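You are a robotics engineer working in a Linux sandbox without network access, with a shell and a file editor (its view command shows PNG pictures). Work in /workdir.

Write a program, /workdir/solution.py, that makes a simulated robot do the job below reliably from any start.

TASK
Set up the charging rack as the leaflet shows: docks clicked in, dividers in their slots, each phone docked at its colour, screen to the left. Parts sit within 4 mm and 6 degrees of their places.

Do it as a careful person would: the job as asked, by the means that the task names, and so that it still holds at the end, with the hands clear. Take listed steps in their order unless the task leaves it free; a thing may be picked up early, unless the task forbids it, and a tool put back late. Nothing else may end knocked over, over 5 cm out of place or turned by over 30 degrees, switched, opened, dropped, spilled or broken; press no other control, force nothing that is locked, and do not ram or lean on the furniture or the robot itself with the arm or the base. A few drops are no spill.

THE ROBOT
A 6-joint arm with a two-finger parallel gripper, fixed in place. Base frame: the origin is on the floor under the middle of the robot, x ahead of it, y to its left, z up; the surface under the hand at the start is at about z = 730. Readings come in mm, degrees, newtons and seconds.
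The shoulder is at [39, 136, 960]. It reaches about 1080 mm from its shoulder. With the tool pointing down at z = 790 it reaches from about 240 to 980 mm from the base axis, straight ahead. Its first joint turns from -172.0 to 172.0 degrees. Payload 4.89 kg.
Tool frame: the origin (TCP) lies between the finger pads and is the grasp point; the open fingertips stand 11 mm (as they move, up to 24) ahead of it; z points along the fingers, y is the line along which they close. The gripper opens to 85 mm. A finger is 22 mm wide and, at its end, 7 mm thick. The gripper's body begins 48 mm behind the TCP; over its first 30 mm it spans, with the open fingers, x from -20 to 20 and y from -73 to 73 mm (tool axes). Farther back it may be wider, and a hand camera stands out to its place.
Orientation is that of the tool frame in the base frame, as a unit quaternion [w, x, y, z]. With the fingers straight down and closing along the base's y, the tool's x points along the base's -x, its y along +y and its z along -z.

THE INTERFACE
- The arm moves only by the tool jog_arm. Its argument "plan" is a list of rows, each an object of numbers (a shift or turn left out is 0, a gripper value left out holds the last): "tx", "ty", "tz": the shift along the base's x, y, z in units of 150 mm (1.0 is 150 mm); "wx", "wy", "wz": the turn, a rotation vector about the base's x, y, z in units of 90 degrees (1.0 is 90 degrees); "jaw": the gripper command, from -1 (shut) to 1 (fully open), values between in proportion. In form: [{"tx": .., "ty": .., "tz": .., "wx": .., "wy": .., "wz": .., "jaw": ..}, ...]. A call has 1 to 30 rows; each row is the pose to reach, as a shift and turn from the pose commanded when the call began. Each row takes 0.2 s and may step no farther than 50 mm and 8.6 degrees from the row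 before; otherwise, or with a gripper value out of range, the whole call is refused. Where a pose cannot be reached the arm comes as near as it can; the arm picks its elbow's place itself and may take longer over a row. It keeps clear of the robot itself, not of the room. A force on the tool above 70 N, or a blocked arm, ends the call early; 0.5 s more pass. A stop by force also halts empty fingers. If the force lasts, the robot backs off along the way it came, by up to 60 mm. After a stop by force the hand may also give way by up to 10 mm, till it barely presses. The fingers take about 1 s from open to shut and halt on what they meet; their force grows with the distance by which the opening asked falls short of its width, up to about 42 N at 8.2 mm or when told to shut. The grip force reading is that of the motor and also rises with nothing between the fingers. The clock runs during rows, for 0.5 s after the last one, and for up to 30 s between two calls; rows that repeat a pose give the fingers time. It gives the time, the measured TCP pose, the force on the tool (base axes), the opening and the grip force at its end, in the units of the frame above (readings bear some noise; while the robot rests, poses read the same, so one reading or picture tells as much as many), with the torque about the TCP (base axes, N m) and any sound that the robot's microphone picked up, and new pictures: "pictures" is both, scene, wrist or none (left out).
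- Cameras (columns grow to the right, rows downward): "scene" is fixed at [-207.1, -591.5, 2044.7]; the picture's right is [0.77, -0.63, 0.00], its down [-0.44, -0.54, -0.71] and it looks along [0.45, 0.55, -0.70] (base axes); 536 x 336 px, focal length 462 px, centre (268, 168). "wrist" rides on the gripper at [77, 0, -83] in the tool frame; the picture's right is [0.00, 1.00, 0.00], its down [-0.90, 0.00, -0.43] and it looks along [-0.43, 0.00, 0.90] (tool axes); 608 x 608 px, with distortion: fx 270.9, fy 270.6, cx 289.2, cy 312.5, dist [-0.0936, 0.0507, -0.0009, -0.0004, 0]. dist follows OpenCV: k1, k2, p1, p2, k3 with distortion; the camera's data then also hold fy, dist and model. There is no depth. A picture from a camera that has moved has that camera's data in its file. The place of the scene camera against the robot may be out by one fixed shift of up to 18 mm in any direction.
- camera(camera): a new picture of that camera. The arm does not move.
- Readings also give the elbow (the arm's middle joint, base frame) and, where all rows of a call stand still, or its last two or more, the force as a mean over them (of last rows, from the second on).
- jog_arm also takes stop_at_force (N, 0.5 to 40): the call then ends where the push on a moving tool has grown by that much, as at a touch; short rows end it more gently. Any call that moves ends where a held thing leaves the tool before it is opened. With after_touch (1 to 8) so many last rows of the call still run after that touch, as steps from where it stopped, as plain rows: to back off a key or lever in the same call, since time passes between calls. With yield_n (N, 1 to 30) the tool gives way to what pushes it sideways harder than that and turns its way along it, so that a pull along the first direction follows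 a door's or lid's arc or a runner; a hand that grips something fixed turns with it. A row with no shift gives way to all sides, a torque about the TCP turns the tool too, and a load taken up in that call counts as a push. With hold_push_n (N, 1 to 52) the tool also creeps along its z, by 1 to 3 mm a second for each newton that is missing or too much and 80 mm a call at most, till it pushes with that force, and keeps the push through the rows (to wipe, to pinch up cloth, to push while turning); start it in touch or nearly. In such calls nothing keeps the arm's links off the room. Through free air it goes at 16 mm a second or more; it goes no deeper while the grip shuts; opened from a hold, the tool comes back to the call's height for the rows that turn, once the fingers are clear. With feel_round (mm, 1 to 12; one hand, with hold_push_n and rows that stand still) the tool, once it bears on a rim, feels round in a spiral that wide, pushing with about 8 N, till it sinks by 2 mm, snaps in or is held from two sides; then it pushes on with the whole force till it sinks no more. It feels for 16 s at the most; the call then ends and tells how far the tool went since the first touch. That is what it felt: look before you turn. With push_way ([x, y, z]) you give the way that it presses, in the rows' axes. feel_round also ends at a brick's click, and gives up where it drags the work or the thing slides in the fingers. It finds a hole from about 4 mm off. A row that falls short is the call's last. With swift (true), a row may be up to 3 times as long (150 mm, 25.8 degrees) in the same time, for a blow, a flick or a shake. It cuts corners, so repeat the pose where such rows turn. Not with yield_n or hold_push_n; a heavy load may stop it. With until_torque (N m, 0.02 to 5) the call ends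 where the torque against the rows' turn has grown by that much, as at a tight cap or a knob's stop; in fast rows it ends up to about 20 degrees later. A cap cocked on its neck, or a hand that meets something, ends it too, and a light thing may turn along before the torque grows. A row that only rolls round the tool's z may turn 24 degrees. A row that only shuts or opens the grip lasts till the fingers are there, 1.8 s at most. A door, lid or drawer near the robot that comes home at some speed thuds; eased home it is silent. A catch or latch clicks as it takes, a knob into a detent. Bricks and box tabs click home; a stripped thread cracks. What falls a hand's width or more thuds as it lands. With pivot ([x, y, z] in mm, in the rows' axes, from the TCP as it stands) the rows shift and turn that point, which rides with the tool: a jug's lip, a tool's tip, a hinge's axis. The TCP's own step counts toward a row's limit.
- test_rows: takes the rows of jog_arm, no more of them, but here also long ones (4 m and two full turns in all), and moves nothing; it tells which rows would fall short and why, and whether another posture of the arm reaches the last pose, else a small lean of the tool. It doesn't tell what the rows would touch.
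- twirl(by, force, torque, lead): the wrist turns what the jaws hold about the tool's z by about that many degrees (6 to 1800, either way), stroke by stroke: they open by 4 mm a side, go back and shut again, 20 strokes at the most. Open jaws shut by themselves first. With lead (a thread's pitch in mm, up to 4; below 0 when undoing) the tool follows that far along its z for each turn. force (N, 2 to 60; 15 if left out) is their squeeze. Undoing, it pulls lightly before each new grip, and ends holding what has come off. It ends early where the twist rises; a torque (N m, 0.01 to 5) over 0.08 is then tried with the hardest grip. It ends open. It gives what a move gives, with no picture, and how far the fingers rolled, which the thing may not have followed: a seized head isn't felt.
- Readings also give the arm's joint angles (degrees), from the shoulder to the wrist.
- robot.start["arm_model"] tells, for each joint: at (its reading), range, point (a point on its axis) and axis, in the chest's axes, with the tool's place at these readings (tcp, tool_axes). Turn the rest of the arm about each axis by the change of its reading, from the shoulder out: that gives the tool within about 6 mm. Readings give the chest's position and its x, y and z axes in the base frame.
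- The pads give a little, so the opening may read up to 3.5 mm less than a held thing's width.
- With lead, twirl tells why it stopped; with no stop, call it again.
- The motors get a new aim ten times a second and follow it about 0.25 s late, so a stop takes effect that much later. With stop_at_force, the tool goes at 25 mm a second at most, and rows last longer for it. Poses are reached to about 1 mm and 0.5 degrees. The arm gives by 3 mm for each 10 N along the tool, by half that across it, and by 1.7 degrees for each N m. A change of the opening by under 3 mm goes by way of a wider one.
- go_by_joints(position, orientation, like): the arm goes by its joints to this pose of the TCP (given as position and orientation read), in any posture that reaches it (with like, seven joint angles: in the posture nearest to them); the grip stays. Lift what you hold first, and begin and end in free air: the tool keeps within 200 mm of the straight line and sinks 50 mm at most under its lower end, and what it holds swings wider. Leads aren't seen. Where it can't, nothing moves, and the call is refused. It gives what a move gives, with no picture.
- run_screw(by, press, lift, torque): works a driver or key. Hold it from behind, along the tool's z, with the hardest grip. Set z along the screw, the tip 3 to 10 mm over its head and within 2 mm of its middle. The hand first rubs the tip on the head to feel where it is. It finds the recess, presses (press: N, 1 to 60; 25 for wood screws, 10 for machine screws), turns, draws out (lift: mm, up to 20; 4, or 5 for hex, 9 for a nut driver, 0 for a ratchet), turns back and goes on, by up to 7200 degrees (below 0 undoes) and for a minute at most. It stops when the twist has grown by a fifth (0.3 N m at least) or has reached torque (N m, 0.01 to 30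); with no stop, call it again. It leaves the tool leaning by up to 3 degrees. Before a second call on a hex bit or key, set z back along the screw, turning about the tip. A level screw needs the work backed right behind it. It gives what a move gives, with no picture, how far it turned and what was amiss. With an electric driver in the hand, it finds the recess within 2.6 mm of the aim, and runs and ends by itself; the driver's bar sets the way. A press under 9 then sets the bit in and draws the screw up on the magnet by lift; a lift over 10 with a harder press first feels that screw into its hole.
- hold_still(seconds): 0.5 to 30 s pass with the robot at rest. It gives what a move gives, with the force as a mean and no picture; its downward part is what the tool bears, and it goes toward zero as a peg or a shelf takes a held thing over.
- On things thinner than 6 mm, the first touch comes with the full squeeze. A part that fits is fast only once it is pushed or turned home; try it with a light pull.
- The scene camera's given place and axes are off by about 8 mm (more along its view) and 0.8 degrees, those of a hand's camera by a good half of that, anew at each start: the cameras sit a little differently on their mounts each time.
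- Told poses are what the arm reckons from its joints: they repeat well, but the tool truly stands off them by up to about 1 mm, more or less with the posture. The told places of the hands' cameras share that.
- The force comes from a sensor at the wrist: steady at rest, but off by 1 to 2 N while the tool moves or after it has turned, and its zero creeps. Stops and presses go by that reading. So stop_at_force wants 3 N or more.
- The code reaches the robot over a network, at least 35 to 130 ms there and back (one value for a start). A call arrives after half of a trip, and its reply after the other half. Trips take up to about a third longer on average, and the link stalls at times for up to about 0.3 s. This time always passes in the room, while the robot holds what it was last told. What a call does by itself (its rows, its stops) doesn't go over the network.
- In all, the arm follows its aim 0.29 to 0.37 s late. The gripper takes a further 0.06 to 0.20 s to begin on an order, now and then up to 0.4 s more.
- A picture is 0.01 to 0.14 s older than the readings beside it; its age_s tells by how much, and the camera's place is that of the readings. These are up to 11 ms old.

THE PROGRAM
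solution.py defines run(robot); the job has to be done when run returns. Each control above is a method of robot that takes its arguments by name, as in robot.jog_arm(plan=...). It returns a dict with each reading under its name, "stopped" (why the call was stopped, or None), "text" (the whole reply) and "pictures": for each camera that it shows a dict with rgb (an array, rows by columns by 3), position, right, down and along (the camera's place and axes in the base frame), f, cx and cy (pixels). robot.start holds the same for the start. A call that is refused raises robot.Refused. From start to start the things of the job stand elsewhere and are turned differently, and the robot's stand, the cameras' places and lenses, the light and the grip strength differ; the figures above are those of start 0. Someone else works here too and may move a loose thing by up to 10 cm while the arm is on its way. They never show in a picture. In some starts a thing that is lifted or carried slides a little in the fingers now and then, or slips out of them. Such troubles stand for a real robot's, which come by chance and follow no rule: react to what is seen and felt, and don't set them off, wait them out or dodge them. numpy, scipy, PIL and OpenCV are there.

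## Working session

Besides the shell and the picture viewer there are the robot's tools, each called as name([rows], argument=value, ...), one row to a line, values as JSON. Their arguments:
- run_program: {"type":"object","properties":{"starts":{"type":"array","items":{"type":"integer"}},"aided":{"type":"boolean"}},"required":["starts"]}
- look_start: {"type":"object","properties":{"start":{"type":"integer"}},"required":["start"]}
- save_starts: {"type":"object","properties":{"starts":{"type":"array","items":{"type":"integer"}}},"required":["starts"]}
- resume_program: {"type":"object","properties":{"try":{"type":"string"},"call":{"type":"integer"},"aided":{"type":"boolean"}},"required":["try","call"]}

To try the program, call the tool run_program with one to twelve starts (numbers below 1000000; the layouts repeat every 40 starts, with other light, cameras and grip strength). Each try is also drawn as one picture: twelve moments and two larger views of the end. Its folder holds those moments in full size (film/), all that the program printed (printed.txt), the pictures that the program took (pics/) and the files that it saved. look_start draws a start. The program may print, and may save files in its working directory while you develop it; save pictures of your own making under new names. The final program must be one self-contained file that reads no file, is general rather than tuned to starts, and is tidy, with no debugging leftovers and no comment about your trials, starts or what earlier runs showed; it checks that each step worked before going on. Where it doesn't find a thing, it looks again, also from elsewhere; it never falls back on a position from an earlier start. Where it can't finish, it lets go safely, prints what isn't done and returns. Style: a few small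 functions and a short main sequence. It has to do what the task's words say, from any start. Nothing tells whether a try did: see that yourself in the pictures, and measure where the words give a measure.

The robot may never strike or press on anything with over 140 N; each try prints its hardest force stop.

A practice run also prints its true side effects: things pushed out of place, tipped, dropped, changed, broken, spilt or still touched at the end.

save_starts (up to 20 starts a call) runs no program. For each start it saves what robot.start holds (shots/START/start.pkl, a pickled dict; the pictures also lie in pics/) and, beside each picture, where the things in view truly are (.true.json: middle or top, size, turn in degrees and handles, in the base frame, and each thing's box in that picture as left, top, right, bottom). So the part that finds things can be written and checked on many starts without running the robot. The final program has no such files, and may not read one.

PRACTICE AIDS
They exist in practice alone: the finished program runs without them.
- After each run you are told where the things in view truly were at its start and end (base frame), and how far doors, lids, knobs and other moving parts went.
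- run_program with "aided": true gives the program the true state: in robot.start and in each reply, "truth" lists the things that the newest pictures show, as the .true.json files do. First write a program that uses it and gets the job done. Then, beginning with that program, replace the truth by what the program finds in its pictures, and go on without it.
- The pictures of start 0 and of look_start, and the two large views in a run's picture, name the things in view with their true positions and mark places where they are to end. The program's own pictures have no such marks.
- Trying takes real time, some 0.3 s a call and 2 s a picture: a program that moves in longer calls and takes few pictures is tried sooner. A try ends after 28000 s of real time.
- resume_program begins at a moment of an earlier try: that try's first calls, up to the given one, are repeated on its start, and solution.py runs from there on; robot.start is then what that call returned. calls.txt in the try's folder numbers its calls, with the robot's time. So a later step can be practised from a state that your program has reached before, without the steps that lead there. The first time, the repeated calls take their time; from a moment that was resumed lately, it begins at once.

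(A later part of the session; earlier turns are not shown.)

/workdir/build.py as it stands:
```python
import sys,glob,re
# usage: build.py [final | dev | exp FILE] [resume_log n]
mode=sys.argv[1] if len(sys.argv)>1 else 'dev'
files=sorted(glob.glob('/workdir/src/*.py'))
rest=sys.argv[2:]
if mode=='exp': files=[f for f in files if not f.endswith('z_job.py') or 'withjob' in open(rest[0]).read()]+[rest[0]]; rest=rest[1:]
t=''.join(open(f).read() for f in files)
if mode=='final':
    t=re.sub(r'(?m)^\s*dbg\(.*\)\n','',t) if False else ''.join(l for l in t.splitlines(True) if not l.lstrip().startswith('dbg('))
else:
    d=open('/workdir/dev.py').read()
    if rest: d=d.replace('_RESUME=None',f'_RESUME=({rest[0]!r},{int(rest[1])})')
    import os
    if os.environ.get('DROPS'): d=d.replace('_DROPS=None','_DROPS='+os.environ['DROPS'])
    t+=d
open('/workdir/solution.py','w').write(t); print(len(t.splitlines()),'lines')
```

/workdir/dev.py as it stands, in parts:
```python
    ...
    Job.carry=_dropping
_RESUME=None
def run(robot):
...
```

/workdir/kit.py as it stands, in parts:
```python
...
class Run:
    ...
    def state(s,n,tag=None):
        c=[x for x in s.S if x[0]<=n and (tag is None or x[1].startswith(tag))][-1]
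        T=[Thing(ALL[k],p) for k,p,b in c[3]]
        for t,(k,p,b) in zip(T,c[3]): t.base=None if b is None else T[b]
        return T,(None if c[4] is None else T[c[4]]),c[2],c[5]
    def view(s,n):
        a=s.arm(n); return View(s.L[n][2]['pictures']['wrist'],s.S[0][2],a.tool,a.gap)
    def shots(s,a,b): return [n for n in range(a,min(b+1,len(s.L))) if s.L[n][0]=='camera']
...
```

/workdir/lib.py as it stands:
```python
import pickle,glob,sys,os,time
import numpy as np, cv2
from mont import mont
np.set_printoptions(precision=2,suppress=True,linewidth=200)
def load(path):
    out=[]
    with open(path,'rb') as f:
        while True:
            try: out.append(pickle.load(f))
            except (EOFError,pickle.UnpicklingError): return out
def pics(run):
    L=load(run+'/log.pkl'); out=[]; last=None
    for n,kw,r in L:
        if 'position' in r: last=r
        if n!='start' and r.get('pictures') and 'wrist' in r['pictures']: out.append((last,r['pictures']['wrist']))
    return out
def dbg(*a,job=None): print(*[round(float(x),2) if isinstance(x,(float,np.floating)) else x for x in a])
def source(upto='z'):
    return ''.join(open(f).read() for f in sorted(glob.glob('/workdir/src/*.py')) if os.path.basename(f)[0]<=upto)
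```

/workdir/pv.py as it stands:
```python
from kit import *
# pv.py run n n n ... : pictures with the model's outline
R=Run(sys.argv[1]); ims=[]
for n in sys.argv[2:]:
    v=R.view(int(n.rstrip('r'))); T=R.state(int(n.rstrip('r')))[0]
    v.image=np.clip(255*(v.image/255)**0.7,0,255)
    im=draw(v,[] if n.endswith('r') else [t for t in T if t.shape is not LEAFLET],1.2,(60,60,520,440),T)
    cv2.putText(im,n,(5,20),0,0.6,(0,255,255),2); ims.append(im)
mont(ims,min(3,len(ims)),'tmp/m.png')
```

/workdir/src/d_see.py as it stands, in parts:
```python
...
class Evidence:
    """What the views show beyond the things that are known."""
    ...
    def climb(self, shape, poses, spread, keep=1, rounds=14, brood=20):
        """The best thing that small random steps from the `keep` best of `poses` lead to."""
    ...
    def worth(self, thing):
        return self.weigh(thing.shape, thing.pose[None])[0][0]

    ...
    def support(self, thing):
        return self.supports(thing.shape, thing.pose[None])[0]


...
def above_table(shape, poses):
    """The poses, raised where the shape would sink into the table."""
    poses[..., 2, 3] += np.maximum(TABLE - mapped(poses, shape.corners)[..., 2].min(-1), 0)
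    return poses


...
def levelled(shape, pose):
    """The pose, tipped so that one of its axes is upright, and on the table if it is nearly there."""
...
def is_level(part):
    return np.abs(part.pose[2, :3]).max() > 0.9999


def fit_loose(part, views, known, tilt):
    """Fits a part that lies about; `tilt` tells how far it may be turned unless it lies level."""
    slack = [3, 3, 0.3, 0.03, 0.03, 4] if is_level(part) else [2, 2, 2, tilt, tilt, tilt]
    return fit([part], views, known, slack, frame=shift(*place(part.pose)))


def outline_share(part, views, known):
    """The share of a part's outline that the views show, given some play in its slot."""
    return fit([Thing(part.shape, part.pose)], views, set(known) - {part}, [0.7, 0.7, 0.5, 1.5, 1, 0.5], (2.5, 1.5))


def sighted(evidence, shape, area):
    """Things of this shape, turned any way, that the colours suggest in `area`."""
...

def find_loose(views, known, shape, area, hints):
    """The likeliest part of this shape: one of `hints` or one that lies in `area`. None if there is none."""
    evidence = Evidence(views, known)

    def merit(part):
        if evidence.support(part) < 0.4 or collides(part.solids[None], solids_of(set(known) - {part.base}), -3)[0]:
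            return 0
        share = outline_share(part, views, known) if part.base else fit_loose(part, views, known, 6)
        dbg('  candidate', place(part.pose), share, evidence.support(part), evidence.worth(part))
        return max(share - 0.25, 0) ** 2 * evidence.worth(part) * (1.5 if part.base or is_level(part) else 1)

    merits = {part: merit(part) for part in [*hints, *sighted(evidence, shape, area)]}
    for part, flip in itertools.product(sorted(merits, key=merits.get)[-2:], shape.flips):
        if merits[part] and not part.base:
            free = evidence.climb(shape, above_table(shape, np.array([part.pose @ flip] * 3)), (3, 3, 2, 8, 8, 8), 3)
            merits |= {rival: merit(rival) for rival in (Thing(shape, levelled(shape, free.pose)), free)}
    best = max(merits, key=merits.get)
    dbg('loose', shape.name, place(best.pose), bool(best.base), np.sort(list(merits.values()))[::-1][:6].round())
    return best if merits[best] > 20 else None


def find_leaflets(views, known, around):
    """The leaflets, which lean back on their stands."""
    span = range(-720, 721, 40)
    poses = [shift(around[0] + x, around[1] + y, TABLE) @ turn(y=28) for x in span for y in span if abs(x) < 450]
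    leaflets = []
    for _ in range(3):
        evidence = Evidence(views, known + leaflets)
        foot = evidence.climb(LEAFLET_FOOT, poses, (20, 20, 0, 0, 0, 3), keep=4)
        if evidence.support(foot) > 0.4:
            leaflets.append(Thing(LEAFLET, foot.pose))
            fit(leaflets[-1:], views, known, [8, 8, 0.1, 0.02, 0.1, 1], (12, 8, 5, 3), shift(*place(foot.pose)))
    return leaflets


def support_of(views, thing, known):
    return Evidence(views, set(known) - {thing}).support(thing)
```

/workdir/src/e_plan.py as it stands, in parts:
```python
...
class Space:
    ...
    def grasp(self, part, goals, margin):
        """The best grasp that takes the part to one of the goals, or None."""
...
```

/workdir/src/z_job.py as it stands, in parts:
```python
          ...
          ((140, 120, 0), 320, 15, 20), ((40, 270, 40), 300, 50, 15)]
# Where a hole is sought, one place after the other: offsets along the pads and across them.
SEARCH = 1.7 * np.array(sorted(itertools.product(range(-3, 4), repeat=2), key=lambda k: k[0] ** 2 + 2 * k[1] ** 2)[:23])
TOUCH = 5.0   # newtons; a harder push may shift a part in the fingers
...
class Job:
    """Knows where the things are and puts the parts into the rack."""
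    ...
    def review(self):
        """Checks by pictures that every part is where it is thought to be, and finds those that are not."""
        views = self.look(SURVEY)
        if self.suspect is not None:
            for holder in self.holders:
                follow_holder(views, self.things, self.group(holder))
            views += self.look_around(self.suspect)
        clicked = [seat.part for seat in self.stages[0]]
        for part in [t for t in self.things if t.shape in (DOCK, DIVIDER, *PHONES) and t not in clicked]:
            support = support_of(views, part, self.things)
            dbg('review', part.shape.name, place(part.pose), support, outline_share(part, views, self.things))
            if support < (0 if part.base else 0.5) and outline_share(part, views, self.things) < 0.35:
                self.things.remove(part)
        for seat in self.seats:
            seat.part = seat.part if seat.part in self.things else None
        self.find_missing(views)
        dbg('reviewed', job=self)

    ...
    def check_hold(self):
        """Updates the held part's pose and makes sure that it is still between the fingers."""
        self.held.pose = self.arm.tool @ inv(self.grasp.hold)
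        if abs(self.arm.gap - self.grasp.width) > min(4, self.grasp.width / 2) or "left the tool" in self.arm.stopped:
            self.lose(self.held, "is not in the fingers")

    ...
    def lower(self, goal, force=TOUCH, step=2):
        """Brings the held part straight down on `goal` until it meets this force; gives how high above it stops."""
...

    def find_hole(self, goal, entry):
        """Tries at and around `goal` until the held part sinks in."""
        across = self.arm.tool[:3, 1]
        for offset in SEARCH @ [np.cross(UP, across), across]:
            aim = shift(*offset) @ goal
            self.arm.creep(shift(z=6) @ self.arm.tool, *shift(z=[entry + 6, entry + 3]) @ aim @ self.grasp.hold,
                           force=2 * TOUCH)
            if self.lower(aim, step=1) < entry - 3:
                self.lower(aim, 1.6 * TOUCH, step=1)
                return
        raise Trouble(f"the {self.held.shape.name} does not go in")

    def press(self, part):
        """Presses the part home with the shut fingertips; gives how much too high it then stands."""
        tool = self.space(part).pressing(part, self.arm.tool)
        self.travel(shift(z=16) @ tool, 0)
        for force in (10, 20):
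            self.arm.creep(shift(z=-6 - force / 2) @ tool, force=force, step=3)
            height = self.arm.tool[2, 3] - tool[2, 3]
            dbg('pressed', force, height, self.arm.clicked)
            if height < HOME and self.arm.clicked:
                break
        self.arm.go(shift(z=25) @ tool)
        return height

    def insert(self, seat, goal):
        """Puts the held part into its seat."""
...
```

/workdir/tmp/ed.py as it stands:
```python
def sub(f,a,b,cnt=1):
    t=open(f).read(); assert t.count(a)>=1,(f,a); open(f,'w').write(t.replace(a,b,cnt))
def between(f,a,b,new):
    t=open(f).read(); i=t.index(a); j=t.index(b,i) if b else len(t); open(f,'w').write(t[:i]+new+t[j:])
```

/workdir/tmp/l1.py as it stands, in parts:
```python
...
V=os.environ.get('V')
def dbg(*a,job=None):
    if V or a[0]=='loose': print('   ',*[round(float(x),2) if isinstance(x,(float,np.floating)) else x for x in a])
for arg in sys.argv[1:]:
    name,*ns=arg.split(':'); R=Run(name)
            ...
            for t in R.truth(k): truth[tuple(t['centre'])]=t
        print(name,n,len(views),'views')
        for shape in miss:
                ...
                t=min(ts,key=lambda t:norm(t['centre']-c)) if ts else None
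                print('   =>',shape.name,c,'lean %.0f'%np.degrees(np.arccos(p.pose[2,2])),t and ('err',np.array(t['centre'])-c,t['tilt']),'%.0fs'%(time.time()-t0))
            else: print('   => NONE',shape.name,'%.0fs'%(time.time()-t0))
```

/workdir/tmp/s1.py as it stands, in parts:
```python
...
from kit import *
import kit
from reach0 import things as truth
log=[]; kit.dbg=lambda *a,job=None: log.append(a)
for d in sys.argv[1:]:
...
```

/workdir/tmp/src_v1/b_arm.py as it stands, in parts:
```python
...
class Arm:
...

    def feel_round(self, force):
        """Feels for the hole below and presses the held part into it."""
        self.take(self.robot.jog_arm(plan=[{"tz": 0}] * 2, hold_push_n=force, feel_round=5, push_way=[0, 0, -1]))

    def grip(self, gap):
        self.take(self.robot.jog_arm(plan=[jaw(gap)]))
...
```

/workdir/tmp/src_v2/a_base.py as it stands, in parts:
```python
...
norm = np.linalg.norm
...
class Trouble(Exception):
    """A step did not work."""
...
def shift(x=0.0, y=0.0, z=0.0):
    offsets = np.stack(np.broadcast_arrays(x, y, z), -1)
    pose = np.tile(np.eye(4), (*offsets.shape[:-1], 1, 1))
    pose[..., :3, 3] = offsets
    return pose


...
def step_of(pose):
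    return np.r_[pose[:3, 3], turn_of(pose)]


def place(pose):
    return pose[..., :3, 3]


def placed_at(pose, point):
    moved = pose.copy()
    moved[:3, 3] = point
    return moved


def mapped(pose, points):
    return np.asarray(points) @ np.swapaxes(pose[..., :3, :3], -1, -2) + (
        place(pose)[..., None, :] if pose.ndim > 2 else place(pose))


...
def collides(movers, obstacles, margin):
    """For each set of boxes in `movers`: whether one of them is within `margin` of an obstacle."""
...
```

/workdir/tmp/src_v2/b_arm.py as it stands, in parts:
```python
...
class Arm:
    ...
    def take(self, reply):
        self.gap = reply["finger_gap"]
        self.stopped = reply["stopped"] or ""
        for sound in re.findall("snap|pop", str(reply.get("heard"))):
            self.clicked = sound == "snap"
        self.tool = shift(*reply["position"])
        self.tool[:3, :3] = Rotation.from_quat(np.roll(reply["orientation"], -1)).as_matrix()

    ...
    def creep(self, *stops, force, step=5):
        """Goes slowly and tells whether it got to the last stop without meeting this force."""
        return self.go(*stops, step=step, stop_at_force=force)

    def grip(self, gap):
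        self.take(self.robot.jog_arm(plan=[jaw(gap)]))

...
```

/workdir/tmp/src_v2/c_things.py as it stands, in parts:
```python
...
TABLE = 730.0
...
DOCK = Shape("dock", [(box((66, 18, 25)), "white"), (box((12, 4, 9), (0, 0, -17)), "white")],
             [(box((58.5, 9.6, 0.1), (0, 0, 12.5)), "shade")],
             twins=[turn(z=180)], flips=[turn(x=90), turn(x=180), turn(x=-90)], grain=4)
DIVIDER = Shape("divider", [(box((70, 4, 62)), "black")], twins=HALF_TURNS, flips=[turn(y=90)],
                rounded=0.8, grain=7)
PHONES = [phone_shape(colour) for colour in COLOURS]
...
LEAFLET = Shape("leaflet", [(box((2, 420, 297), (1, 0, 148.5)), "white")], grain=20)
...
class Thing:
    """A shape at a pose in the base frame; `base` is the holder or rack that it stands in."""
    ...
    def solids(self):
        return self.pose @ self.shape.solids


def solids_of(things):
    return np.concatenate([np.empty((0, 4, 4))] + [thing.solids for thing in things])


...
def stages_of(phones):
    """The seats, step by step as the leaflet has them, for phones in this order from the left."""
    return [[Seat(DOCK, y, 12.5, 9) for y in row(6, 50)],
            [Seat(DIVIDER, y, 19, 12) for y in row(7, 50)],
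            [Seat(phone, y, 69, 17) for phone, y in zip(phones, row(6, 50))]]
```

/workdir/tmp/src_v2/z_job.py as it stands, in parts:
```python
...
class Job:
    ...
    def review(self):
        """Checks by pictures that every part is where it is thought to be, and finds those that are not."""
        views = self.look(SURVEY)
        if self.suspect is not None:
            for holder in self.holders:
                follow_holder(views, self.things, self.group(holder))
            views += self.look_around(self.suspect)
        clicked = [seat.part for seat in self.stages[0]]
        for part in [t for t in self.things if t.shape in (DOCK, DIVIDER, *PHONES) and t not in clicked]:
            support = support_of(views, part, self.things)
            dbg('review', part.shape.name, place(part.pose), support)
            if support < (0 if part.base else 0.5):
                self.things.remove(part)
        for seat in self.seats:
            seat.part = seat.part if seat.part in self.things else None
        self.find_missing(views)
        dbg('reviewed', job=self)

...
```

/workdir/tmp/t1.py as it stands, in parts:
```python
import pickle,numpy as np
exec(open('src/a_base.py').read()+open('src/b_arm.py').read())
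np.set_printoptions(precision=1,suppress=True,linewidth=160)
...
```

```bash
cd /workdir && cat > tmp/e1.py <<'E'
import sys; sys.path.insert(0,'tmp')
from ed import *
f='src/d_see.py'
between(f,'def find_loose(','def find_leaflets(','''def can_rest(part, known):
    """Whether the part is clear of the known things and lies on one of them or on the table."""
    inside = collides(part.solids[None], solids_of(set(known) - {part.base}), -3)[0]
    touches = collides(part.solids[None], solids_of(thing for thing in known if thing.shape is not LEAFLET), 5)[0]
    return not inside and (touches or mapped(part.pose, part.shape.corners)[:, 2].min() < TABLE + 6)


def find_loose(views, known, shape, area, hints):
    """The likeliest part of this shape: one of `hints` or one that lies in `area`. None if there is none."""
    evidence, merits = Evidence(views, known), {None: 100}

    def judge(part):
        """Notes the part's merit and tells whether it is beyond doubt."""
        if evidence.support(part) < 0.45 or not can_rest(part, known):
            return False
        share = outline_share(part, views, known) if part.base else fit_loose(part, views, known, 6)
        dbg('candidate', place(part.pose), share, evidence.support(part), evidence.worth(part))
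        if share > 0.35:
            merits[part] = share * evidence.worth(part) * (1.3 if part.base else 1.15 if is_level(part) else 1)
        return share * evidence.support(part) > 0.55 and evidence.worth(part) > 1200

    for part in itertools.chain(hints, sighted(evidence, shape, area)):
        if judge(part):
            break
    best = max(merits, key=merits.get)
    for flip in shape.flips if best and not best.base else ():
        free = evidence.climb(shape, above_table(shape, np.array([best.pose @ flip] * 3)), (3, 3, 2, 8, 8, 8), 3)
        judge(Thing(shape, levelled(shape, free.pose)))
        judge(free)
    dbg('loose', shape.name, np.sort(list(merits.values()))[::-1][:6].round())
    return max(merits, key=merits.get)


''')
sub('tmp/l1.py','''def dbg(*a,job=None):
    if V or a[0]=='loose': print''','''import kit
def dbg(*a,job=None):
    if V: print''')
sub('tmp/l1.py','for arg in sys.argv','kit.dbg=dbg\nfor arg in sys.argv')
sub('tmp/l1.py',"t and ('err',np.array(t['centre'])-c,t['tilt'])","*(('err',np.array(t['centre'])-c,t['tilt']) if t and norm(t['centre']-c)<60 else ())")
sub('tmp/l1.py',"print(name,n,len(views),'views')","print(name,n,end=' ')")
E
python tmp/e1.py; (./py tmp/l1.py 014_start201:25 014_start206:25 014_start219:25 014_start242:25:316:393 > tmp/o1 & ./py tmp/l1.py 014_start250:25:319 014_start277:25 012_start179:75:110 > tmp/o2; wait; cat tmp/o1 tmp/o2 | cut -c1-150 | head -40)
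cat > tmp/l3.py <<'E'
import os; os.environ['UPTO']='z'
from kit import *
for name,n,m in (('014_start206',416,305),('014_start201',383,0),('014_start277',374,0)):
    R=Run(name); n=[x[0] for x in R.S if x[1]=='reviewed' and x[0]<=n][-1]
    T=R.state(n,'reviewed')[0]
    if m: T=[t for t in T if not (t.shape is DIVIDER and t.base is None)]+[Thing(DIVIDER,T[0].pose@shift(0,-150,19),T[0])]
    views=[R.view(k) for k in R.shots(n-9,n)]
    print(name,*['%s%.2f/%.2f'%(t.shape.name[:2],support_of(views,t,T),outline_share(t,views,T)) for t in T if t.shape in (DIVIDER,*PHONES)])
    n=[x[0] for x in R.S if x[1]=='reviewed'][0]; T=R.state(n,'reviewed')[0]; views=[R.view(k) for k in R.shots(n-9,n)]
    A=[Thing(s.shape,T[0].pose@s.spot,T[0]) for s in sum(stages_of(PHONES)[1:],[])]
    print('  absent',*['%s%.2f/%.2f'%(t.shape.name[:2],support_of(views,t,T),outline_share(t,views,T)) for t in A])
E
./py tmp/l3.py
```

```text
014_start201 25    => dock [620.7 435.3 746.8] lean 0 err [0.3 1.7 0.2] 0 6s
014_start206 25    => dock [860.4 622.3 739.4] lean 90 err [ 0.6 -1.3 -0.4] 90 6s
014_start219 25    => dock [882.3  99.1 738.9] lean 90 6s
   => dock [881.9 445.8 747. ] lean 0 err [ 0.1 -0.8  0. ] 0 4s
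014_start242 25    => dock [821.1 404.1 748. ] lean 24 err [-0.1 -1.1 -0. ] 24 5s
   => dock [849.7  79.6 747.3] lean 22 4s
014_start242 316    => divider [501.  242.4 731.3] lean 89 err [-0.  -1.4  0.7] 90 3s
014_start242 393    => divider [500.9 270.3 760.8] lean 0 err [ 0.1 -1.3  0.2] 180 9s
014_start250 25    => dock [793.8 165.7 747.1] lean 0 5s
   => dock [750.3 538.1 740.8] lean 92 err [ 0.7  0.9 -1.8] 90 7s
014_start250 319    => divider [500.1 317.9 760.8] lean 0 err [-0.1  0.1  0.2] 0 15s
014_start277 25    => dock [896.3 576.6 738.9] lean 90 err [0.7 0.4 0.1] 90 5s
   => dock [788.2 583.4 746.9] lean 0 err [0.8 0.6 0.1] 0 5s
   => dock [844.8 232.2 746.4] lean 0 4s
012_start179 75    => dock [536.8 268.  740.3] lean 95 11s
012_start179 110    => dock [515.1 276.7 739. ] lean 90 11s
014_start206 bl0.75/0.62 ye0.85/0.57 pu0.64/0.59 re0.68/0.73 wh0.50/0.51 gr0.54/0.63 di0.77/0.38 di0.63/0.39 di0.72/0.50 di0.47/0.31 di0.80/0.20 di0.48/0.63 di-0.04/0.62
  absent di-0.69/0.19 di-0.61/0.33 di-0.71/0.23 di-0.45/0.44 di-0.56/0.17 di-0.22/0.54 di-0.80/0.20 re-0.93/0.08 bl-0.96/0.05 gr-0.94/0.03 ye-0.93/0.07 wh-0.76/0.15 pu-0.90/0.01
014_start201 wh0.54/0.56 re0.73/0.71 pu0.69/0.56 ye0.85/0.73 bl0.69/0.56 di0.47/0.48 di0.15/0.25 di0.55/0.19 di0.74/0.56 di0.79/0.26 di0.67/0.38 di0.73/0.39 gr0.57/0.59
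  absent di-0.70/0.24 di-0.39/0.24 di-0.07/0.21 di-0.05/0.20 di-0.29/0.26 di-0.69/0.54 di-0.73/0.19 re-0.93/0.06 bl-0.94/0.05 gr-0.92/0.06 ye-0.88/0.07 wh-0.77/0.16 pu-0.88/0.01
014_start277 bl0.78/0.77 ye0.79/0.73 pu0.69/0.61 re0.73/0.74 wh0.56/0.66 gr0.60/0.56 di0.53/0.67 di0.81/0.65 di0.77/0.59 di0.47/0.32 di0.64/0.70 di0.70/0.51 di0.17/0.44
  absent di-0.80/0.25 di-0.69/0.30 di-0.81/0.20 di-0.74/0.60 di-0.72/0.42 di-0.75/0.58 di-0.75/0.23 re-0.95/0.04 bl-0.96/0.04 gr-0.94/0.02 ye-0.91/0.09 wh-0.84/0.13 pu-0.89/0.01
```

```bash
cd /workdir && cat > tmp/e1.py <<'E'
import sys; sys.path.insert(0,'tmp')
from ed import *
f='src/z_job.py'
sub(f,'''place(part.pose), support, outline_share(part, views, self.things))
            if support < (0 if part.base else 0.5) and outline_share(part, views, self.things) < 0.35:''','''place(part.pose), support)
            if support < (-0.3 if part.base else 0.5):''')
between(f,'    def find_hole(','    def press(','''    def find_hole(self, goal, entry):
        """Lowers the held part on `goal`; where it meets the rim, feels round for the hole."""
        for offset in SEARCH:
            aim = shift(*offset) @ goal
            self.arm.creep(shift(z=6) @ self.arm.tool, *shift(z=[entry + 6, entry + 3]) @ aim @ self.grasp.hold,
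                           force=2 * TOUCH)
            if self.lower(aim, step=1) > entry - 4:
                self.arm.feel_round(self.push)
                self.check_hold()
                dbg('felt', self.push, place(self.held.pose) - place(aim), self.arm.stopped)
            if self.held.pose[2, 3] - goal[2, 3] < entry - 1:
                aim = placed_at(goal, [*place(self.held.pose)[:2], goal[2, 3]])
                if self.lower(aim, 1.6 * TOUCH, step=1) < entry - 3:
                    return
        raise Trouble(f"the {self.held.shape.name} does not go in")

''')
between(f,'# Where a hole is sought','TOUCH =','''SEARCH = [(0, 0), (0, 0), (3, 0), (-3, 0), (0, 3), (0, -3)]   # where a hole is sought, one after the other
''')
sub('src/b_arm.py','''    def grip(self, gap):''','''    def feel_round(self, force):
        """Feels for the hole below the held part and pushes the part into it."""
        self.take(self.robot.jog_arm(plan=[{"tz": 0}] * 2, hold_push_n=force, feel_round=4, push_way=[0, 0, -1]))

    def grip(self, gap):''')
sub('dev.py','_RESUME=None','''_fh=Job.find_hole; _RNG=[]
def _offset_hole(self,goal,entry):
    if not _RNG: _RNG.append(np.random.default_rng(int(abs(self.rack.pose[:3,3].sum()*977))))
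    off=_RNG[0].uniform(-2.2,2.2,2); self.push=float(_RNG[0].choice([3,5,8]))
    dbg('INJECT',self.held.shape.name,off,self.push)
    _fh(self,shift(*off)@goal,entry)
Job.find_hole=_offset_hole
_RESUME=None''')
E
python tmp/e1.py; DROPS='(1,1,1)' python build.py dev; python - <<'E'
import glob,pickle
for d in sorted(glob.glob('runs/01[24]_*')):
    g=[]
    with open(d+'/log.pkl','rb') as f:
        for i in range(120):
            try: c,kw,r=pickle.load(f)
            except EOFError: break
            if 'grasp_force' in r: g.append(r['grasp_force'])
    print(d,max(g))
E
```

```text
1429 lines
runs/012_start161 41.2
runs/012_start162 43.8
runs/012_start166 40.7
runs/012_start179 21.3
runs/014_start201 25.7
runs/014_start206 26.3
runs/014_start219 32.7
runs/014_start242 38.5
runs/014_start250 33.3
runs/014_start277 36.3
```

run_program(starts=[179,201,206,242,263,271,251,265], aided=true)

```text
start 179: the program ran to its end; ended at 2543 s after 698 calls; force stops 0; side effects: none; picture: runs/015_start179/film.png
truly, at the start (base frame, mm): black divider middle [724.0, 14.0, 766.0], turned -1.0 degrees; black divider middle [756.0, 14.0, 766.0], turned -1.0 degrees; black divider middle [788.0, 13.0, 766.0], turned -1.0 degrees; black divider middle [820.0, 13.0, 766.0], turned -1.0 degrees; black divider middle [852.0, 13.0, 766.0], turned -1.0 degrees; black divider middle [884.0, 12.0, 766.0], turned -1.0 degrees; black divider middle [916.0, 12.0, 766.0], turned -1.0 degrees; small red phone middle [837.0, 540.0, 796.0], turned 5.0 degrees; small blue phone middle [711.0, 528.0, 796.0], turned 5.0 degrees; small green phone middle [920.0, 548.0, 796.0], turned 5.0 degrees; small yellow phone middle [753.0, 532.0, 796.0], turned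 5.0 degrees; small white phone middle [879.0, 544.0, 796.0], turned 5.0 degrees; small purple phone middle [795.0, 536.0, 796.0], turned 5.0 degrees; white dock middle [882.0, 445.0, 747.0], turned 127.0 degrees; white dock middle [837.0, 328.0, 756.0], turned -95.0 degrees; white dock middle [833.0, 278.0, 756.0], turned -95.0 degrees
truly, at the end (base frame, mm): black divider middle [730.0, 420.0, 770.0], turned 90.0 degrees; black divider middle [712.0, 120.0, 779.0], turned 90.0 degrees; black divider middle [730.0, 370.0, 770.0], turned 90.0 degrees; black divider middle [730.0, 319.0, 770.0], turned 90.0 degrees; black divider middle [730.0, 271.0, 770.0], turned 90.0 degrees; black divider middle [730.0, 221.0, 770.0], turned 90.0 degrees; black divider middle [730.0, 171.0, 770.0], turned 90.0 degrees; small red phone middle [837.0, 540.0, 796.0], turned 5.0 degrees; small blue phone middle [711.0, 528.0, 796.0], turned 5.0 degrees; small green phone middle [920.0, 548.0, 796.0], turned 5.0 degrees; small yellow phone middle [753.0, 532.0, 796.0], turned 5.0 degrees; small white phone middle [879.0, 544.0, 796.0], turned 5.0 degrees; small purple phone middle [795.0, 536.0, 796.0], turned 5.0 degrees; white dock middle [730.0, 395.0, 759.0], turned -90.0 degrees; white dock middle [730.0, 295.0, 759.0], turned -90.0 degrees; white dock middle [730.0, 245.0, 759.0], turned -89.0 degrees
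Looking again: the dock is not in the fingers
Looking again: the dock is not in the fingers
Looking again: the divider is not in the fingers
Looking again: a divider is not to be seen
Looking again: the divider does not go home
Looking again: a divider is not to be seen
Looking again: a divider is not to be seen
Looking again: a divider is not to be seen
Looking again: a divider is not to be seen
Looking again: a divider is not to be seen
Stopped because a divider is not to be seen. Not in the rack: 1 x divider, 1 x red phone, 1 x blue phone, 1 x green phone, 1 x yellow phone, 1 x white phone, 1 x purple phone

start 201: the program ran to its end; ended at 2412 s after 668 calls; force stops 0; side effects: none; picture: runs/015_start201/film.png
truly, at the start (base frame, mm): black divider middle [470.0, -94.0, 766.0], turned 14.0 degrees; black divider middle [501.0, -87.0, 766.0], turned 14.0 degrees; black divider middle [532.0, -79.0, 766.0], turned 14.0 degrees; black divider middle [563.0, -72.0, 766.0], turned 14.0 degrees; black divider middle [594.0, -64.0, 766.0], turned 14.0 degrees; black divider middle [625.0, -56.0, 766.0], turned 14.0 degrees; black divider middle [656.0, -49.0, 766.0], turned 14.0 degrees; small red phone middle [582.0, 530.0, 796.0], turned -5.0 degrees; small blue phone middle [457.0, 540.0, 796.0], turned -5.0 degrees; small green phone middle [666.0, 523.0, 796.0], turned -5.0 degrees; small yellow phone middle [499.0, 536.0, 796.0], turned -5.0 degrees; small white phone middle [624.0, 526.0, 796.0], turned -5.0 degrees; small purple phone middle [541.0, 533.0, 796.0], turned -5.0 degrees; white dock middle [621.0, 437.0, 747.0], turned 83.0 degrees; white dock middle [701.0, 290.0, 756.0], turned -100.0 degrees; white dock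 middle [692.0, 241.0, 756.0], turned -100.0 degrees
truly, at the end (base frame, mm): black divider middle [580.0, 120.0, 770.0], turned 90.0 degrees; black divider middle [542.0, -51.0, 766.0], turned 7.0 degrees; black divider middle [580.0, 170.0, 770.0], turned 90.0 degrees; black divider middle [580.0, 219.0, 770.0], turned 90.0 degrees; black divider middle [580.0, 270.0, 770.0], turned 90.0 degrees; black divider middle [580.0, 320.0, 770.0], turned 90.0 degrees; black divider middle [580.0, 371.0, 770.0], turned 90.0 degrees; small red phone middle [582.0, 530.0, 796.0], turned -5.0 degrees; small blue phone middle [457.0, 540.0, 796.0], turned -5.0 degrees; small green phone middle [666.0, 523.0, 796.0], turned -5.0 degrees; small yellow phone middle [499.0, 536.0, 796.0], turned -5.0 degrees; small white phone middle [624.0, 526.0, 796.0], turned -5.0 degrees; small purple phone middle [541.0, 533.0, 796.0], turned -5.0 degrees; white dock middle [580.0, 345.0, 759.0], turned 90.0 degrees; white dock middle [580.0, 295.0, 759.0], turned -90.0 degrees; white dock middle [580.0, 245.0, 759.0], turned -90.0 degrees
Looking again: the dock is not in the fingers
Looking again: the divider is not in the fingers
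Looking again: a divider is not to be seen
Looking again: a divider is not to be seen
Looking again: a divider is not to be seen
Looking again: a divider is not to be seen
Looking again: a divider is not to be seen
Looking again: a divider is not to be seen
Looking again: a divider is not to be seen
Stopped because a divider is not to be seen. Not in the rack: 1 x divider, 1 x red phone, 1 x blue phone, 1 x green phone, 1 x yellow phone, 1 x white phone, 1 x purple phone

start 206: the program ran to its end; ended at 997 s after 277 calls; force stops 0; side effects: none; picture: runs/015_start206/film.png
truly, at the start (base frame, mm): black divider middle [592.0, 58.0, 766.0], turned -9.0 degrees; black divider middle [624.0, 53.0, 766.0], turned -9.0 degrees; black divider middle [655.0, 48.0, 766.0], turned -9.0 degrees; black divider middle [687.0, 43.0, 766.0], turned -9.0 degrees; black divider middle [719.0, 38.0, 766.0], turned -9.0 degrees; black divider middle [750.0, 34.0, 766.0], turned -9.0 degrees; black divider middle [782.0, 29.0, 766.0], turned -9.0 degrees; small red phone middle [661.0, 636.0, 796.0], turned 31.0 degrees; small blue phone middle [553.0, 572.0, 796.0], turned 31.0 degrees; small green phone middle [734.0, 679.0, 796.0], turned 31.0 degrees; small yellow phone middle [589.0, 594.0, 796.0], turned 31.0 degrees; small white phone middle [697.0, 658.0, 796.0], turned 31.0 degrees; small purple phone middle [625.0, 615.0, 796.0], turned 31.0 degrees; white dock middle [861.0, 621.0, 739.0], turned -120.0 degrees; white dock middle [837.0, 506.0, 756.0], turned -93.0 degrees; white dock middle [835.0, 456.0, 756.0], turned -93.0 degrees
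truly, at the end (base frame, mm): black divider middle [592.0, 58.0, 766.0], turned -9.0 degrees; black divider middle [624.0, 53.0, 766.0], turned -9.0 degrees; black divider middle [655.0, 48.0, 766.0], turned -9.0 degrees; black divider middle [687.0, 43.0, 766.0], turned -9.0 degrees; black divider middle [719.0, 38.0, 766.0], turned -9.0 degrees; black divider middle [750.0, 34.0, 766.0], turned -9.0 degrees; black divider middle [782.0, 29.0, 766.0], turned -9.0 degrees; small red phone middle [661.0, 636.0, 796.0], turned 31.0 degrees; small blue phone middle [553.0, 572.0, 796.0], turned 31.0 degrees; small green phone middle [734.0, 679.0, 796.0], turned 31.0 degrees; small yellow phone middle [589.0, 594.0, 796.0], turned 31.0 degrees; small white phone middle [697.0, 658.0, 796.0], turned 31.0 degrees; small purple phone middle [625.0, 615.0, 796.0], turned 31.0 degrees; white dock middle [844.0, 709.0, 739.0], turned -132.0 degrees; white dock middle [680.0, 495.0, 759.0], turned -90.0 degrees; white dock middle [680.0, 445.0, 759.0], turned -90.0 degrees
Looking again: the dock has moved
Looking again: the dock is not in the fingers
Looking again: the dock has moved
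Looking again: the dock does not go home
Looking again: no dock can be grasped
Looking again: no dock can be grasped
Looking again: no dock can be grasped
Looking again: no dock can be grasped
Stopped because no dock can be grasped. Not in the rack: 2 x dock, 7 x divider, 1 x red phone, 1 x blue phone, 1 x green phone, 1 x yellow phone, 1 x white phone, 1 x purple phone

start 242: the program ran to its end; ended at 1831 s after 605 calls; force stops 0; side effects: none; picture: runs/015_start242/film.png
truly, at the start (base frame, mm): black divider middle [561.0, 21.0, 766.0], turned 0.0 degrees; black divider middle [593.0, 22.0, 766.0], turned 0.0 degrees; black divider middle [625.0, 22.0, 766.0], turned 0.0 degrees; black divider middle [657.0, 22.0, 766.0], turned 0.0 degrees; black divider middle [689.0, 22.0, 766.0], turned 0.0 degrees; black divider middle [721.0, 22.0, 766.0], turned 0.0 degrees; black divider middle [753.0, 22.0, 766.0], turned 0.0 degrees; small red phone middle [799.0, 585.0, 796.0], turned 21.0 degrees; small blue phone middle [682.0, 539.0, 796.0], turned 21.0 degrees; small green phone middle [877.0, 616.0, 796.0], turned 21.0 degrees; small yellow phone middle [721.0, 554.0, 796.0], turned 21.0 degrees; small white phone middle [838.0, 600.0, 796.0], turned 21.0 degrees; small purple phone middle [760.0, 570.0, 796.0], turned 21.0 degrees; white dock middle [821.0, 403.0, 748.0], turned -40.0 degrees; white dock middle [808.0, 313.0, 756.0], turned -82.0 degrees; white dock middle [815.0, 264.0, 756.0], turned -82.0 degrees
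truly, at the end (base frame, mm): black divider middle [680.0, 119.0, 770.0], turned 90.0 degrees; black divider middle [680.0, 169.0, 770.0], turned 90.0 degrees; black divider middle [680.0, 219.0, 770.0], turned 90.0 degrees; black divider middle [680.0, 269.0, 770.0], turned 90.0 degrees; black divider middle [680.0, 320.0, 770.0], turned 90.0 degrees; black divider middle [680.0, 370.0, 770.0], turned 90.0 degrees; black divider middle [680.0, 419.0, 770.0], turned 90.0 degrees; small red phone middle [680.0, 395.0, 820.0], turned -90.0 degrees; small blue phone middle [680.0, 345.0, 820.0], turned -90.0 degrees; small green phone middle [680.0, 295.0, 820.0], turned -90.0 degrees; small yellow phone middle [680.0, 245.0, 820.0], turned -90.0 degrees; small white phone middle [680.0, 195.0, 820.0], turned -90.0 degrees; small purple phone middle [680.0, 145.0, 820.0], turned -90.0 degrees; white dock middle [680.0, 395.0, 759.0], turned -90.0 degrees; white dock middle [680.0, 295.0, 759.0], turned -90.0 degrees; white dock middle [680.0, 245.0, 759.0], turned -90.0 degrees
Looking again: the dock is not in the fingers
Looking again: the divider is not in the fingers
Looking again: the divider is not in the fingers
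Looking again: the divider is not in the fingers
Looking again: the divider is not in the fingers
Looking again: the blue phone is not in the fingers
Looking again: the blue phone does not go home
The rack is set up.

start 263: the program ran to its end; ended at 1315 s after 460 calls; force stops 0; side effects: none; picture: runs/015_start263/film.png
truly, at the start (base frame, mm): black divider middle [601.0, 61.0, 766.0], turned 21.0 degrees; black divider middle [630.0, 73.0, 766.0], turned 21.0 degrees; black divider middle [660.0, 84.0, 766.0], turned 21.0 degrees; black divider middle [690.0, 96.0, 766.0], turned 21.0 degrees; black divider middle [720.0, 107.0, 766.0], turned 21.0 degrees; black divider middle [750.0, 119.0, 766.0], turned 21.0 degrees; black divider middle [780.0, 131.0, 766.0], turned 21.0 degrees; small red phone middle [756.0, 634.0, 796.0], turned 26.0 degrees; small blue phone middle [643.0, 579.0, 796.0], turned 26.0 degrees; small green phone middle [832.0, 671.0, 796.0], turned 26.0 degrees; small yellow phone middle [681.0, 597.0, 796.0], turned 26.0 degrees; small white phone middle [794.0, 652.0, 796.0], turned 26.0 degrees; small purple phone middle [718.0, 616.0, 796.0], turned 26.0 degrees; white dock middle [897.0, 477.0, 756.0], turned -93.0 degrees; white dock middle [895.0, 427.0, 756.0], turned -93.0 degrees; white dock middle [892.0, 377.0, 756.0], turned -93.0 degrees
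truly, at the end (base frame, mm): black divider middle [602.0, 62.0, 766.0], turned 21.0 degrees; black divider middle [632.0, 73.0, 766.0], turned 21.0 degrees; black divider middle [662.0, 85.0, 766.0], turned 21.0 degrees; black divider middle [690.0, 96.0, 766.0], turned 21.0 degrees; black divider middle [516.0, 341.0, 732.0], turned -178.0 degrees; black divider middle [730.0, 471.0, 770.0], turned 90.0 degrees; black divider middle [730.0, 519.0, 770.0], turned 90.0 degrees; small red phone middle [756.0, 634.0, 796.0], turned 26.0 degrees; small blue phone middle [643.0, 579.0, 796.0], turned 26.0 degrees; small green phone middle [832.0, 671.0, 796.0], turned 26.0 degrees; small yellow phone middle [681.0, 597.0, 796.0], turned 26.0 degrees; small white phone middle [794.0, 652.0, 796.0], turned 26.0 degrees; small purple phone middle [718.0, 616.0, 796.0], turned 26.0 degrees; white dock middle [730.0, 495.0, 759.0], turned -90.0 degrees; white dock middle [730.0, 445.0, 759.0], turned -90.0 degrees; white dock middle [730.0, 395.0, 759.0], turned -90.0 degrees
Looking again: the dock is not in the fingers
Looking again: the dock is not in the fingers
Looking again: the divider is not in the fingers
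Looking again: the divider is not in the fingers
Looking again: the divider is not in the fingers
Looking again: the divider is not in the fingers
Looking again: the divider is not in the fingers
Looking again: the divider is not in the fingers
Looking again: the divider is not in the fingers
Looking again: the divider is not in the fingers
Stopped because the divider is not in the fingers. Not in the rack: 5 x divider, 1 x red phone, 1 x blue phone, 1 x green phone, 1 x yellow phone, 1 x white phone, 1 x purple phone

start 271: the program ran to its end; ended at 674 s after 219 calls; force stops 0; side effects: none; picture: runs/015_start271/film.png
truly, at the start (base frame, mm): black divider middle [666.0, 95.0, 766.0], turned 14.0 degrees; black divider middle [698.0, 103.0, 766.0], turned 14.0 degrees; black divider middle [729.0, 110.0, 766.0], turned 14.0 degrees; black divider middle [760.0, 118.0, 766.0], turned 14.0 degrees; black divider middle [791.0, 125.0, 766.0], turned 14.0 degrees; black divider middle [822.0, 133.0, 766.0], turned 14.0 degrees; black divider middle [853.0, 141.0, 766.0], turned 14.0 degrees; small red phone middle [664.0, 691.0, 796.0], turned 25.0 degrees; small blue phone middle [550.0, 638.0, 796.0], turned 25.0 degrees; small green phone middle [740.0, 726.0, 796.0], turned 25.0 degrees; small yellow phone middle [588.0, 655.0, 796.0], turned 25.0 degrees; small white phone middle [702.0, 708.0, 796.0], turned 25.0 degrees; small purple phone middle [626.0, 673.0, 796.0], turned 25.0 degrees; white dock middle [840.0, 612.0, 750.0], turned -162.0 degrees; white dock middle [829.0, 529.0, 756.0], turned -84.0 degrees; white dock middle [835.0, 479.0, 756.0], turned -84.0 degrees
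truly, at the end (base frame, mm): black divider middle [666.0, 95.0, 766.0], turned 14.0 degrees; black divider middle [698.0, 103.0, 766.0], turned 14.0 degrees; black divider middle [729.0, 110.0, 766.0], turned 14.0 degrees; black divider middle [760.0, 118.0, 766.0], turned 14.0 degrees; black divider middle [791.0, 125.0, 766.0], turned 14.0 degrees; black divider middle [822.0, 133.0, 766.0], turned 14.0 degrees; black divider middle [853.0, 141.0, 766.0], turned 14.0 degrees; small red phone middle [664.0, 691.0, 796.0], turned 25.0 degrees; small blue phone middle [550.0, 638.0, 796.0], turned 25.0 degrees; small green phone middle [740.0, 726.0, 796.0], turned 25.0 degrees; small yellow phone middle [588.0, 655.0, 796.0], turned 25.0 degrees; small white phone middle [702.0, 708.0, 796.0], turned 25.0 degrees; small purple phone middle [626.0, 673.0, 796.0], turned 25.0 degrees; white dock middle [840.0, 611.0, 750.0], turned -162.0 degrees; white dock middle [680.0, 495.0, 759.0], turned -90.0 degrees; white dock middle [680.0, 445.0, 759.0], turned -90.0 degrees
Looking again: the dock is not in the fingers
Looking again: no dock can be grasped
Looking again: no dock can be grasped
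Looking again: no dock can be grasped
Looking again: no dock can be grasped
Looking again: no dock can be grasped
Looking again: no dock can be grasped
Looking again: no dock can be grasped
Stopped because no dock can be grasped. Not in the rack: 1 x dock, 7 x divider, 1 x red phone, 1 x blue phone, 1 x green phone, 1 x yellow phone, 1 x white phone, 1 x purple phone

start 251: the program did not end by itself; ended at 788 s after 254 calls; force stops 0; side effects: none; picture: runs/015_start251/film.png
truly, at the start (base frame, mm): black divider middle [699.0, 46.0, 766.0], turned 1.0 degrees; black divider middle [731.0, 47.0, 766.0], turned 1.0 degrees; black divider middle [763.0, 47.0, 766.0], turned 1.0 degrees; black divider middle [795.0, 48.0, 766.0], turned 1.0 degrees; black divider middle [827.0, 48.0, 766.0], turned 1.0 degrees; black divider middle [859.0, 49.0, 766.0], turned 1.0 degrees; black divider middle [891.0, 49.0, 766.0], turned 1.0 degrees; small red phone middle [724.0, 583.0, 796.0], turned 3.0 degrees; small blue phone middle [598.0, 576.0, 796.0], turned 3.0 degrees; small green phone middle [808.0, 588.0, 796.0], turned 3.0 degrees; small yellow phone middle [640.0, 579.0, 796.0], turned 3.0 degrees; small white phone middle [766.0, 586.0, 796.0], turned 3.0 degrees; small purple phone middle [682.0, 581.0, 796.0], turned 3.0 degrees; white dock middle [778.0, 492.0, 748.0], turned 69.0 degrees; white dock middle [804.0, 413.0, 756.0], turned -73.0 degrees; white dock middle [818.0, 365.0, 756.0], turned -73.0 degrees
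truly, at the end (base frame, mm): black divider middle [699.0, 46.0, 766.0], turned 1.0 degrees; black divider middle [731.0, 47.0, 766.0], turned 1.0 degrees; black divider middle [763.0, 47.0, 766.0], turned 1.0 degrees; black divider middle [795.0, 48.0, 766.0], turned 1.0 degrees; black divider middle [827.0, 48.0, 766.0], turned 1.0 degrees; black divider middle [752.0, 361.0, 745.0], turned 1.0 degrees; black divider middle [680.0, 470.0, 770.0], turned 90.0 degrees; small red phone middle [724.0, 583.0, 796.0], turned 3.0 degrees; small blue phone middle [598.0, 576.0, 796.0], turned 3.0 degrees; small green phone middle [808.0, 588.0, 796.0], turned 3.0 degrees; small yellow phone middle [640.0, 579.0, 796.0], turned 3.0 degrees; small white phone middle [766.0, 586.0, 796.0], turned 3.0 degrees; small purple phone middle [682.0, 581.0, 796.0], turned 3.0 degrees; white dock middle [680.0, 445.0, 759.0], turned 91.0 degrees; white dock middle [680.0, 345.0, 759.0], turned 90.0 degrees; white dock middle [680.0, 295.0, 759.0], turned -90.0 degrees
Looking again: the dock is not in the fingers
Looking again: the divider is not in the fingers

start 265: the program ran to its end; ended at 3229 s after 918 calls; force stops 0; side effects: none; picture: runs/015_start265/film.png
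truly, at the start (base frame, mm): black divider middle [660.0, 39.0, 766.0], turned -10.0 degrees; black divider middle [691.0, 33.0, 766.0], turned -10.0 degrees; black divider middle [723.0, 28.0, 766.0], turned -10.0 degrees; black divider middle [754.0, 22.0, 766.0], turned -10.0 degrees; black divider middle [786.0, 17.0, 766.0], turned -10.0 degrees; black divider middle [817.0, 12.0, 766.0], turned -10.0 degrees; black divider middle [849.0, 6.0, 766.0], turned -10.0 degrees; small red phone middle [675.0, 651.0, 796.0], turned 31.0 degrees; small blue phone middle [567.0, 587.0, 796.0], turned 31.0 degrees; small green phone middle [747.0, 694.0, 796.0], turned 31.0 degrees; small yellow phone middle [603.0, 608.0, 796.0], turned 31.0 degrees; small white phone middle [711.0, 673.0, 796.0], turned 31.0 degrees; small purple phone middle [639.0, 630.0, 796.0], turned 31.0 degrees; white dock middle [829.0, 525.0, 739.0], turned 73.0 degrees; white dock middle [807.0, 433.0, 756.0], turned -90.0 degrees; white dock middle [807.0, 383.0, 756.0], turned -90.0 degrees
truly, at the end (base frame, mm): black divider middle [680.0, 469.0, 770.0], turned 90.0 degrees; black divider middle [680.0, 419.0, 770.0], turned 90.0 degrees; black divider middle [680.0, 371.0, 770.0], turned 90.0 degrees; black divider middle [680.0, 319.0, 770.0], turned 90.0 degrees; black divider middle [680.0, 270.0, 770.0], turned 90.0 degrees; black divider middle [680.0, 219.0, 770.0], turned 90.0 degrees; black divider middle [680.0, 169.0, 770.0], turned 90.0 degrees; small red phone middle [680.0, 445.0, 820.0], turned -90.0 degrees; small blue phone middle [680.0, 395.0, 820.0], turned -90.0 degrees; small green phone middle [680.0, 345.0, 820.0], turned -90.0 degrees; small yellow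 phone middle [680.0, 295.0, 820.0], turned -90.0 degrees; small white phone middle [501.0, 320.0, 759.0], turned -91.0 degrees; small purple phone middle [639.0, 630.0, 796.0], turned 31.0 degrees; white dock middle [680.0, 445.0, 759.0], turned 90.0 degrees; white dock middle [680.0, 345.0, 759.0], turned -90.0 degrees; white dock middle [680.0, 295.0, 759.0], turned -90.0 degrees
Looking again: the dock is not in the fingers
Looking again: the divider is not in the fingers
Looking again: the white phone is not in the fingers
Looking again: the white phone cannot be turned the right way
Looking again: the white phone cannot be turned the right way
Looking again: the white phone cannot be turned the right way
Looking again: the white phone cannot be turned the right way
Looking again: the white phone cannot be turned the right way
Looking again: the white phone cannot be turned the right way
Looking again: the white phone cannot be turned the right way
Stopped because the white phone cannot be turned the right way. Not in the rack: 1 x white phone, 1 x purple phone
```

```bash
cd /workdir; cat > tmp/fr.py <<'E'
import glob,re,sys,numpy as np,collections
rows=[]
for d in sorted(glob.glob('runs/%s_*'%sys.argv[1])):
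    cur=None
    for l in open(d+'/debug.txt'):
        m=re.match(r'\[(\d+) t=([\d.]+) [^\]]*\] (.*)',l)
        if not m: continue
        t=m[3]
        if t.startswith('INJECT'):
            cur=dict(d=d[-3:],n=int(m[1]),kind=t.split('[')[0].split()[-1],off=np.array(t.split('[')[1].split(']')[0].split(),float),P=float(t.split()[-1]),felt=[],t0=float(m[2]),press=[]); rows.append(cur)
        elif cur and t.startswith('felt'): cur['felt'].append(t.split(']')[1][:90]); cur['t1']=float(m[2])
        elif cur and t.startswith('pressed'): cur['press'].append(float(t.split()[2]))
        elif t.startswith('grasp'): cur=None
S=collections.defaultdict(list)
for r in rows: S[r['kind'],r['P']].append(len(r['felt']))
for k in sorted(S): print(k,S[k])
C=collections.Counter(re.sub(r'[-\d.]+','#',f) for r in rows for f in r['felt']); print(*C.items(),sep='\n')
for r in rows:
    if len(r['felt'])>1 or len(r['press'])!=1: print(r['d'],r['n'],r['kind'],r['off'],r['P'],len(r['felt']),r['press'])
print('time',np.median([r['t1']-r['t0'] for r in rows if len(r['felt'])==1]))
E
python tmp/fr.py 015; tail -3 runs/015_start251/printed.txt; tail -2 runs/015_start251/debug.txt | cut -c1-200; free -m
```

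```text
('divider', 3.0) [1, 1, 1, 1, 1, 1, 1, 0, 1, 0, 0]
('divider', 5.0) [0, 0, 0, 1, 1, 1]
('divider', 8.0) [1, 1, 1, 1, 1, 1, 1, 0, 0, 0, 1, 0, 0]
('dock', 3.0) [0, 0, 1, 0, 1, 1, 1, 1, 1, 1, 1, 0, 1, 1, 1, 1, 1, 1, 0, 1, 1]
('dock', 5.0) [1, 1, 0, 1, 1, 1, 0, 1, 1, 0]
('dock', 8.0) [1, 1, 1, 1, 0, 0, 1, 1, 1, 1, 1, 1, 1, 1, 1]
('phone', 3.0) [1, 1, 1]
('phone', 5.0) [0, 1, 1]
('phone', 8.0) [1, 1, 1, 1, 0]
(' stopped in row #: it sank and bears again, or is held from two sides; the commanded pose ', 63)
(' ', 1)
179 380 divider [-1.23 -0.44] 5.0 0 [6.95, 6.65]
206 192 dock [-0.58  0.67] 8.0 0 [-7.32, -7.82]
time 11.200000000000045
Looking again: the dock is not in the fingers
Looking again: the divider is not in the fingers
[238 t=706.6 cpu=209] loose divider [100]
[246 t=746.0 cpu=234] loose divider [100]
               total        used        free      shared  buff/cache   available
Mem:            3984         363        3485          13         362        3621
Swap:              0           0           0
```

```bash
cd /workdir && grep -v "review \|candidate\|INJECT\|lowered\|felt\|pressed\|holder\|stock\|followed" runs/015_start271/debug.txt | cut -c1-160 | sed -n 4,26p; cat > tmp/p3.py <<'E'
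import os; os.environ['UPTO']='z'
from kit import *
np.set_printoptions(precision=1,suppress=True,linewidth=200)
R=Run(sys.argv[1]); T=R.state(int(sys.argv[2]))[0]
for t in T:
    if t.base is None: print(t.shape.name,step_of(t.pose),t.pose[:3,:3].T.round(2).tolist() if t.shape in(DOCK,DIVIDER,*PHONES) else '')
E
./py tmp/p3.py 015_start271 218; ./py pv.py 015_start271 21 23 25
```

```text
[25 t=48.7 cpu=34] loose dock [3314. 2993. 2987. 1968. 1884.  100.]
[25 t=48.7 cpu=39] loose dock [2669. 2441. 2430.  100.]
[25 t=48.7 cpu=39] survey
[25 t=48.7 cpu=49] grasp dock [839.05 255.56 751.76] True 18.0 34.0 [ 0.   -0.   14.91] [12.41 -0.   -0.  ] [ 0.14 -0.01 -0.1 ]
[27 t=82.6 cpu=50] before pick dock [ 839.05  255.56  751.76   -0.     -0.   -167.59]
[27 t=82.6 cpu=50] at pick dock [ 838.8   256.23  751.63   -0.     -0.   -167.27] 0.9 0.97
[30 t=88.6 cpu=50] gripped 18.1 [-0.33 -0.    0.04  0.   -0.09  0.  ]
[34 t=96.6 cpu=50] EMULATED DROP dock 0.36 [752.9 348.8 815.8]
[36 t=101.4 cpu=50] TROUBLE the dock is not in the fingers
[54 t=138.6 cpu=88] loose dock [8088. 7354. 7185. 6833. 6599. 3989.]
[54 t=138.6 cpu=88] reviewed
[54 t=138.6 cpu=99] grasp dock [758.85 385.12 738.88] False 34.0 50.0 [ 2.5  15.38 -4.5 ] [-19.36   0.     0.  ] [90.  0.  0.]
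[56 t=171.6 cpu=100] before pick dock [758.85 385.12 738.88  19.92 116.78 116.78]
[56 t=171.6 cpu=100] at pick dock [759.1  385.29 738.73  20.24 116.58 116.58] 0.75 0.96
[59 t=177.6 cpu=100] gripped 34.0 [-0.22  0.   -0.09  0.    0.11  0.  ]
[64 t=196.6 cpu=107] grasp dock [499.12 418.26 739.  ] True 66.0 82.0 [ 0.   11.95 10.03] [-0. 40.  0.] [-89.87 -49.9   -0.01]
[66 t=208.0 cpu=108] before pick dock [499.12 418.26 739.    69.28 -69.28 -69.28]
[66 t=208.0 cpu=108] at pick dock [499.83 418.39 738.62  69.21 -69.39 -69.39] 0.73 0.98
[69 t=214.0 cpu=108] gripped 65.9 [ 0.09 -0.   -0.36  0.   -0.24  0.  ]
[81 t=250.8 cpu=116] grasp dock [829.17 527.7  760.5 ] True 18.0 34.0 [-1.34  0.   15.35] [ 6.34  5.   -0.02] [ 0.14  4.99 -0.1 ]
[83 t=263.7 cpu=117] before pick dock [829.17 527.7  760.5   -0.02   0.     6.34]
[83 t=263.7 cpu=117] at pick dock [829.61 528.2  760.45  -0.02  -0.     6.33] 0.86 0.97
[86 t=269.7 cpu=117] gripped 18.1 [-0.38 -0.    0.13  0.   -0.04 -0.  ]
rack [679.7 419.  752.2  -0.1   0.    0.1] 
phone holder [644.4 680.7 748.    0.   -0.  114.7] 
divider holder [760.  116.5 748.   -0.    0.  103.9] 
dock holder [837.7 453.1 748.1  -0.   -0.    6.4] 
leaflet [927.2 521.  730.   -0.1  28.    0.4] 
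leaflet [ 941.3 -106.   730.     2.3   27.9   -9.1] 
leaflet [1177.    82.5  730.    -0.4   28.     1.5] 
dock [839.8 612.9 753.2 -14.7 -19.5 -68.8] [[0.32, -0.86, 0.39], [0.94, 0.34, -0.01], [-0.12, 0.37, 0.92]]
```

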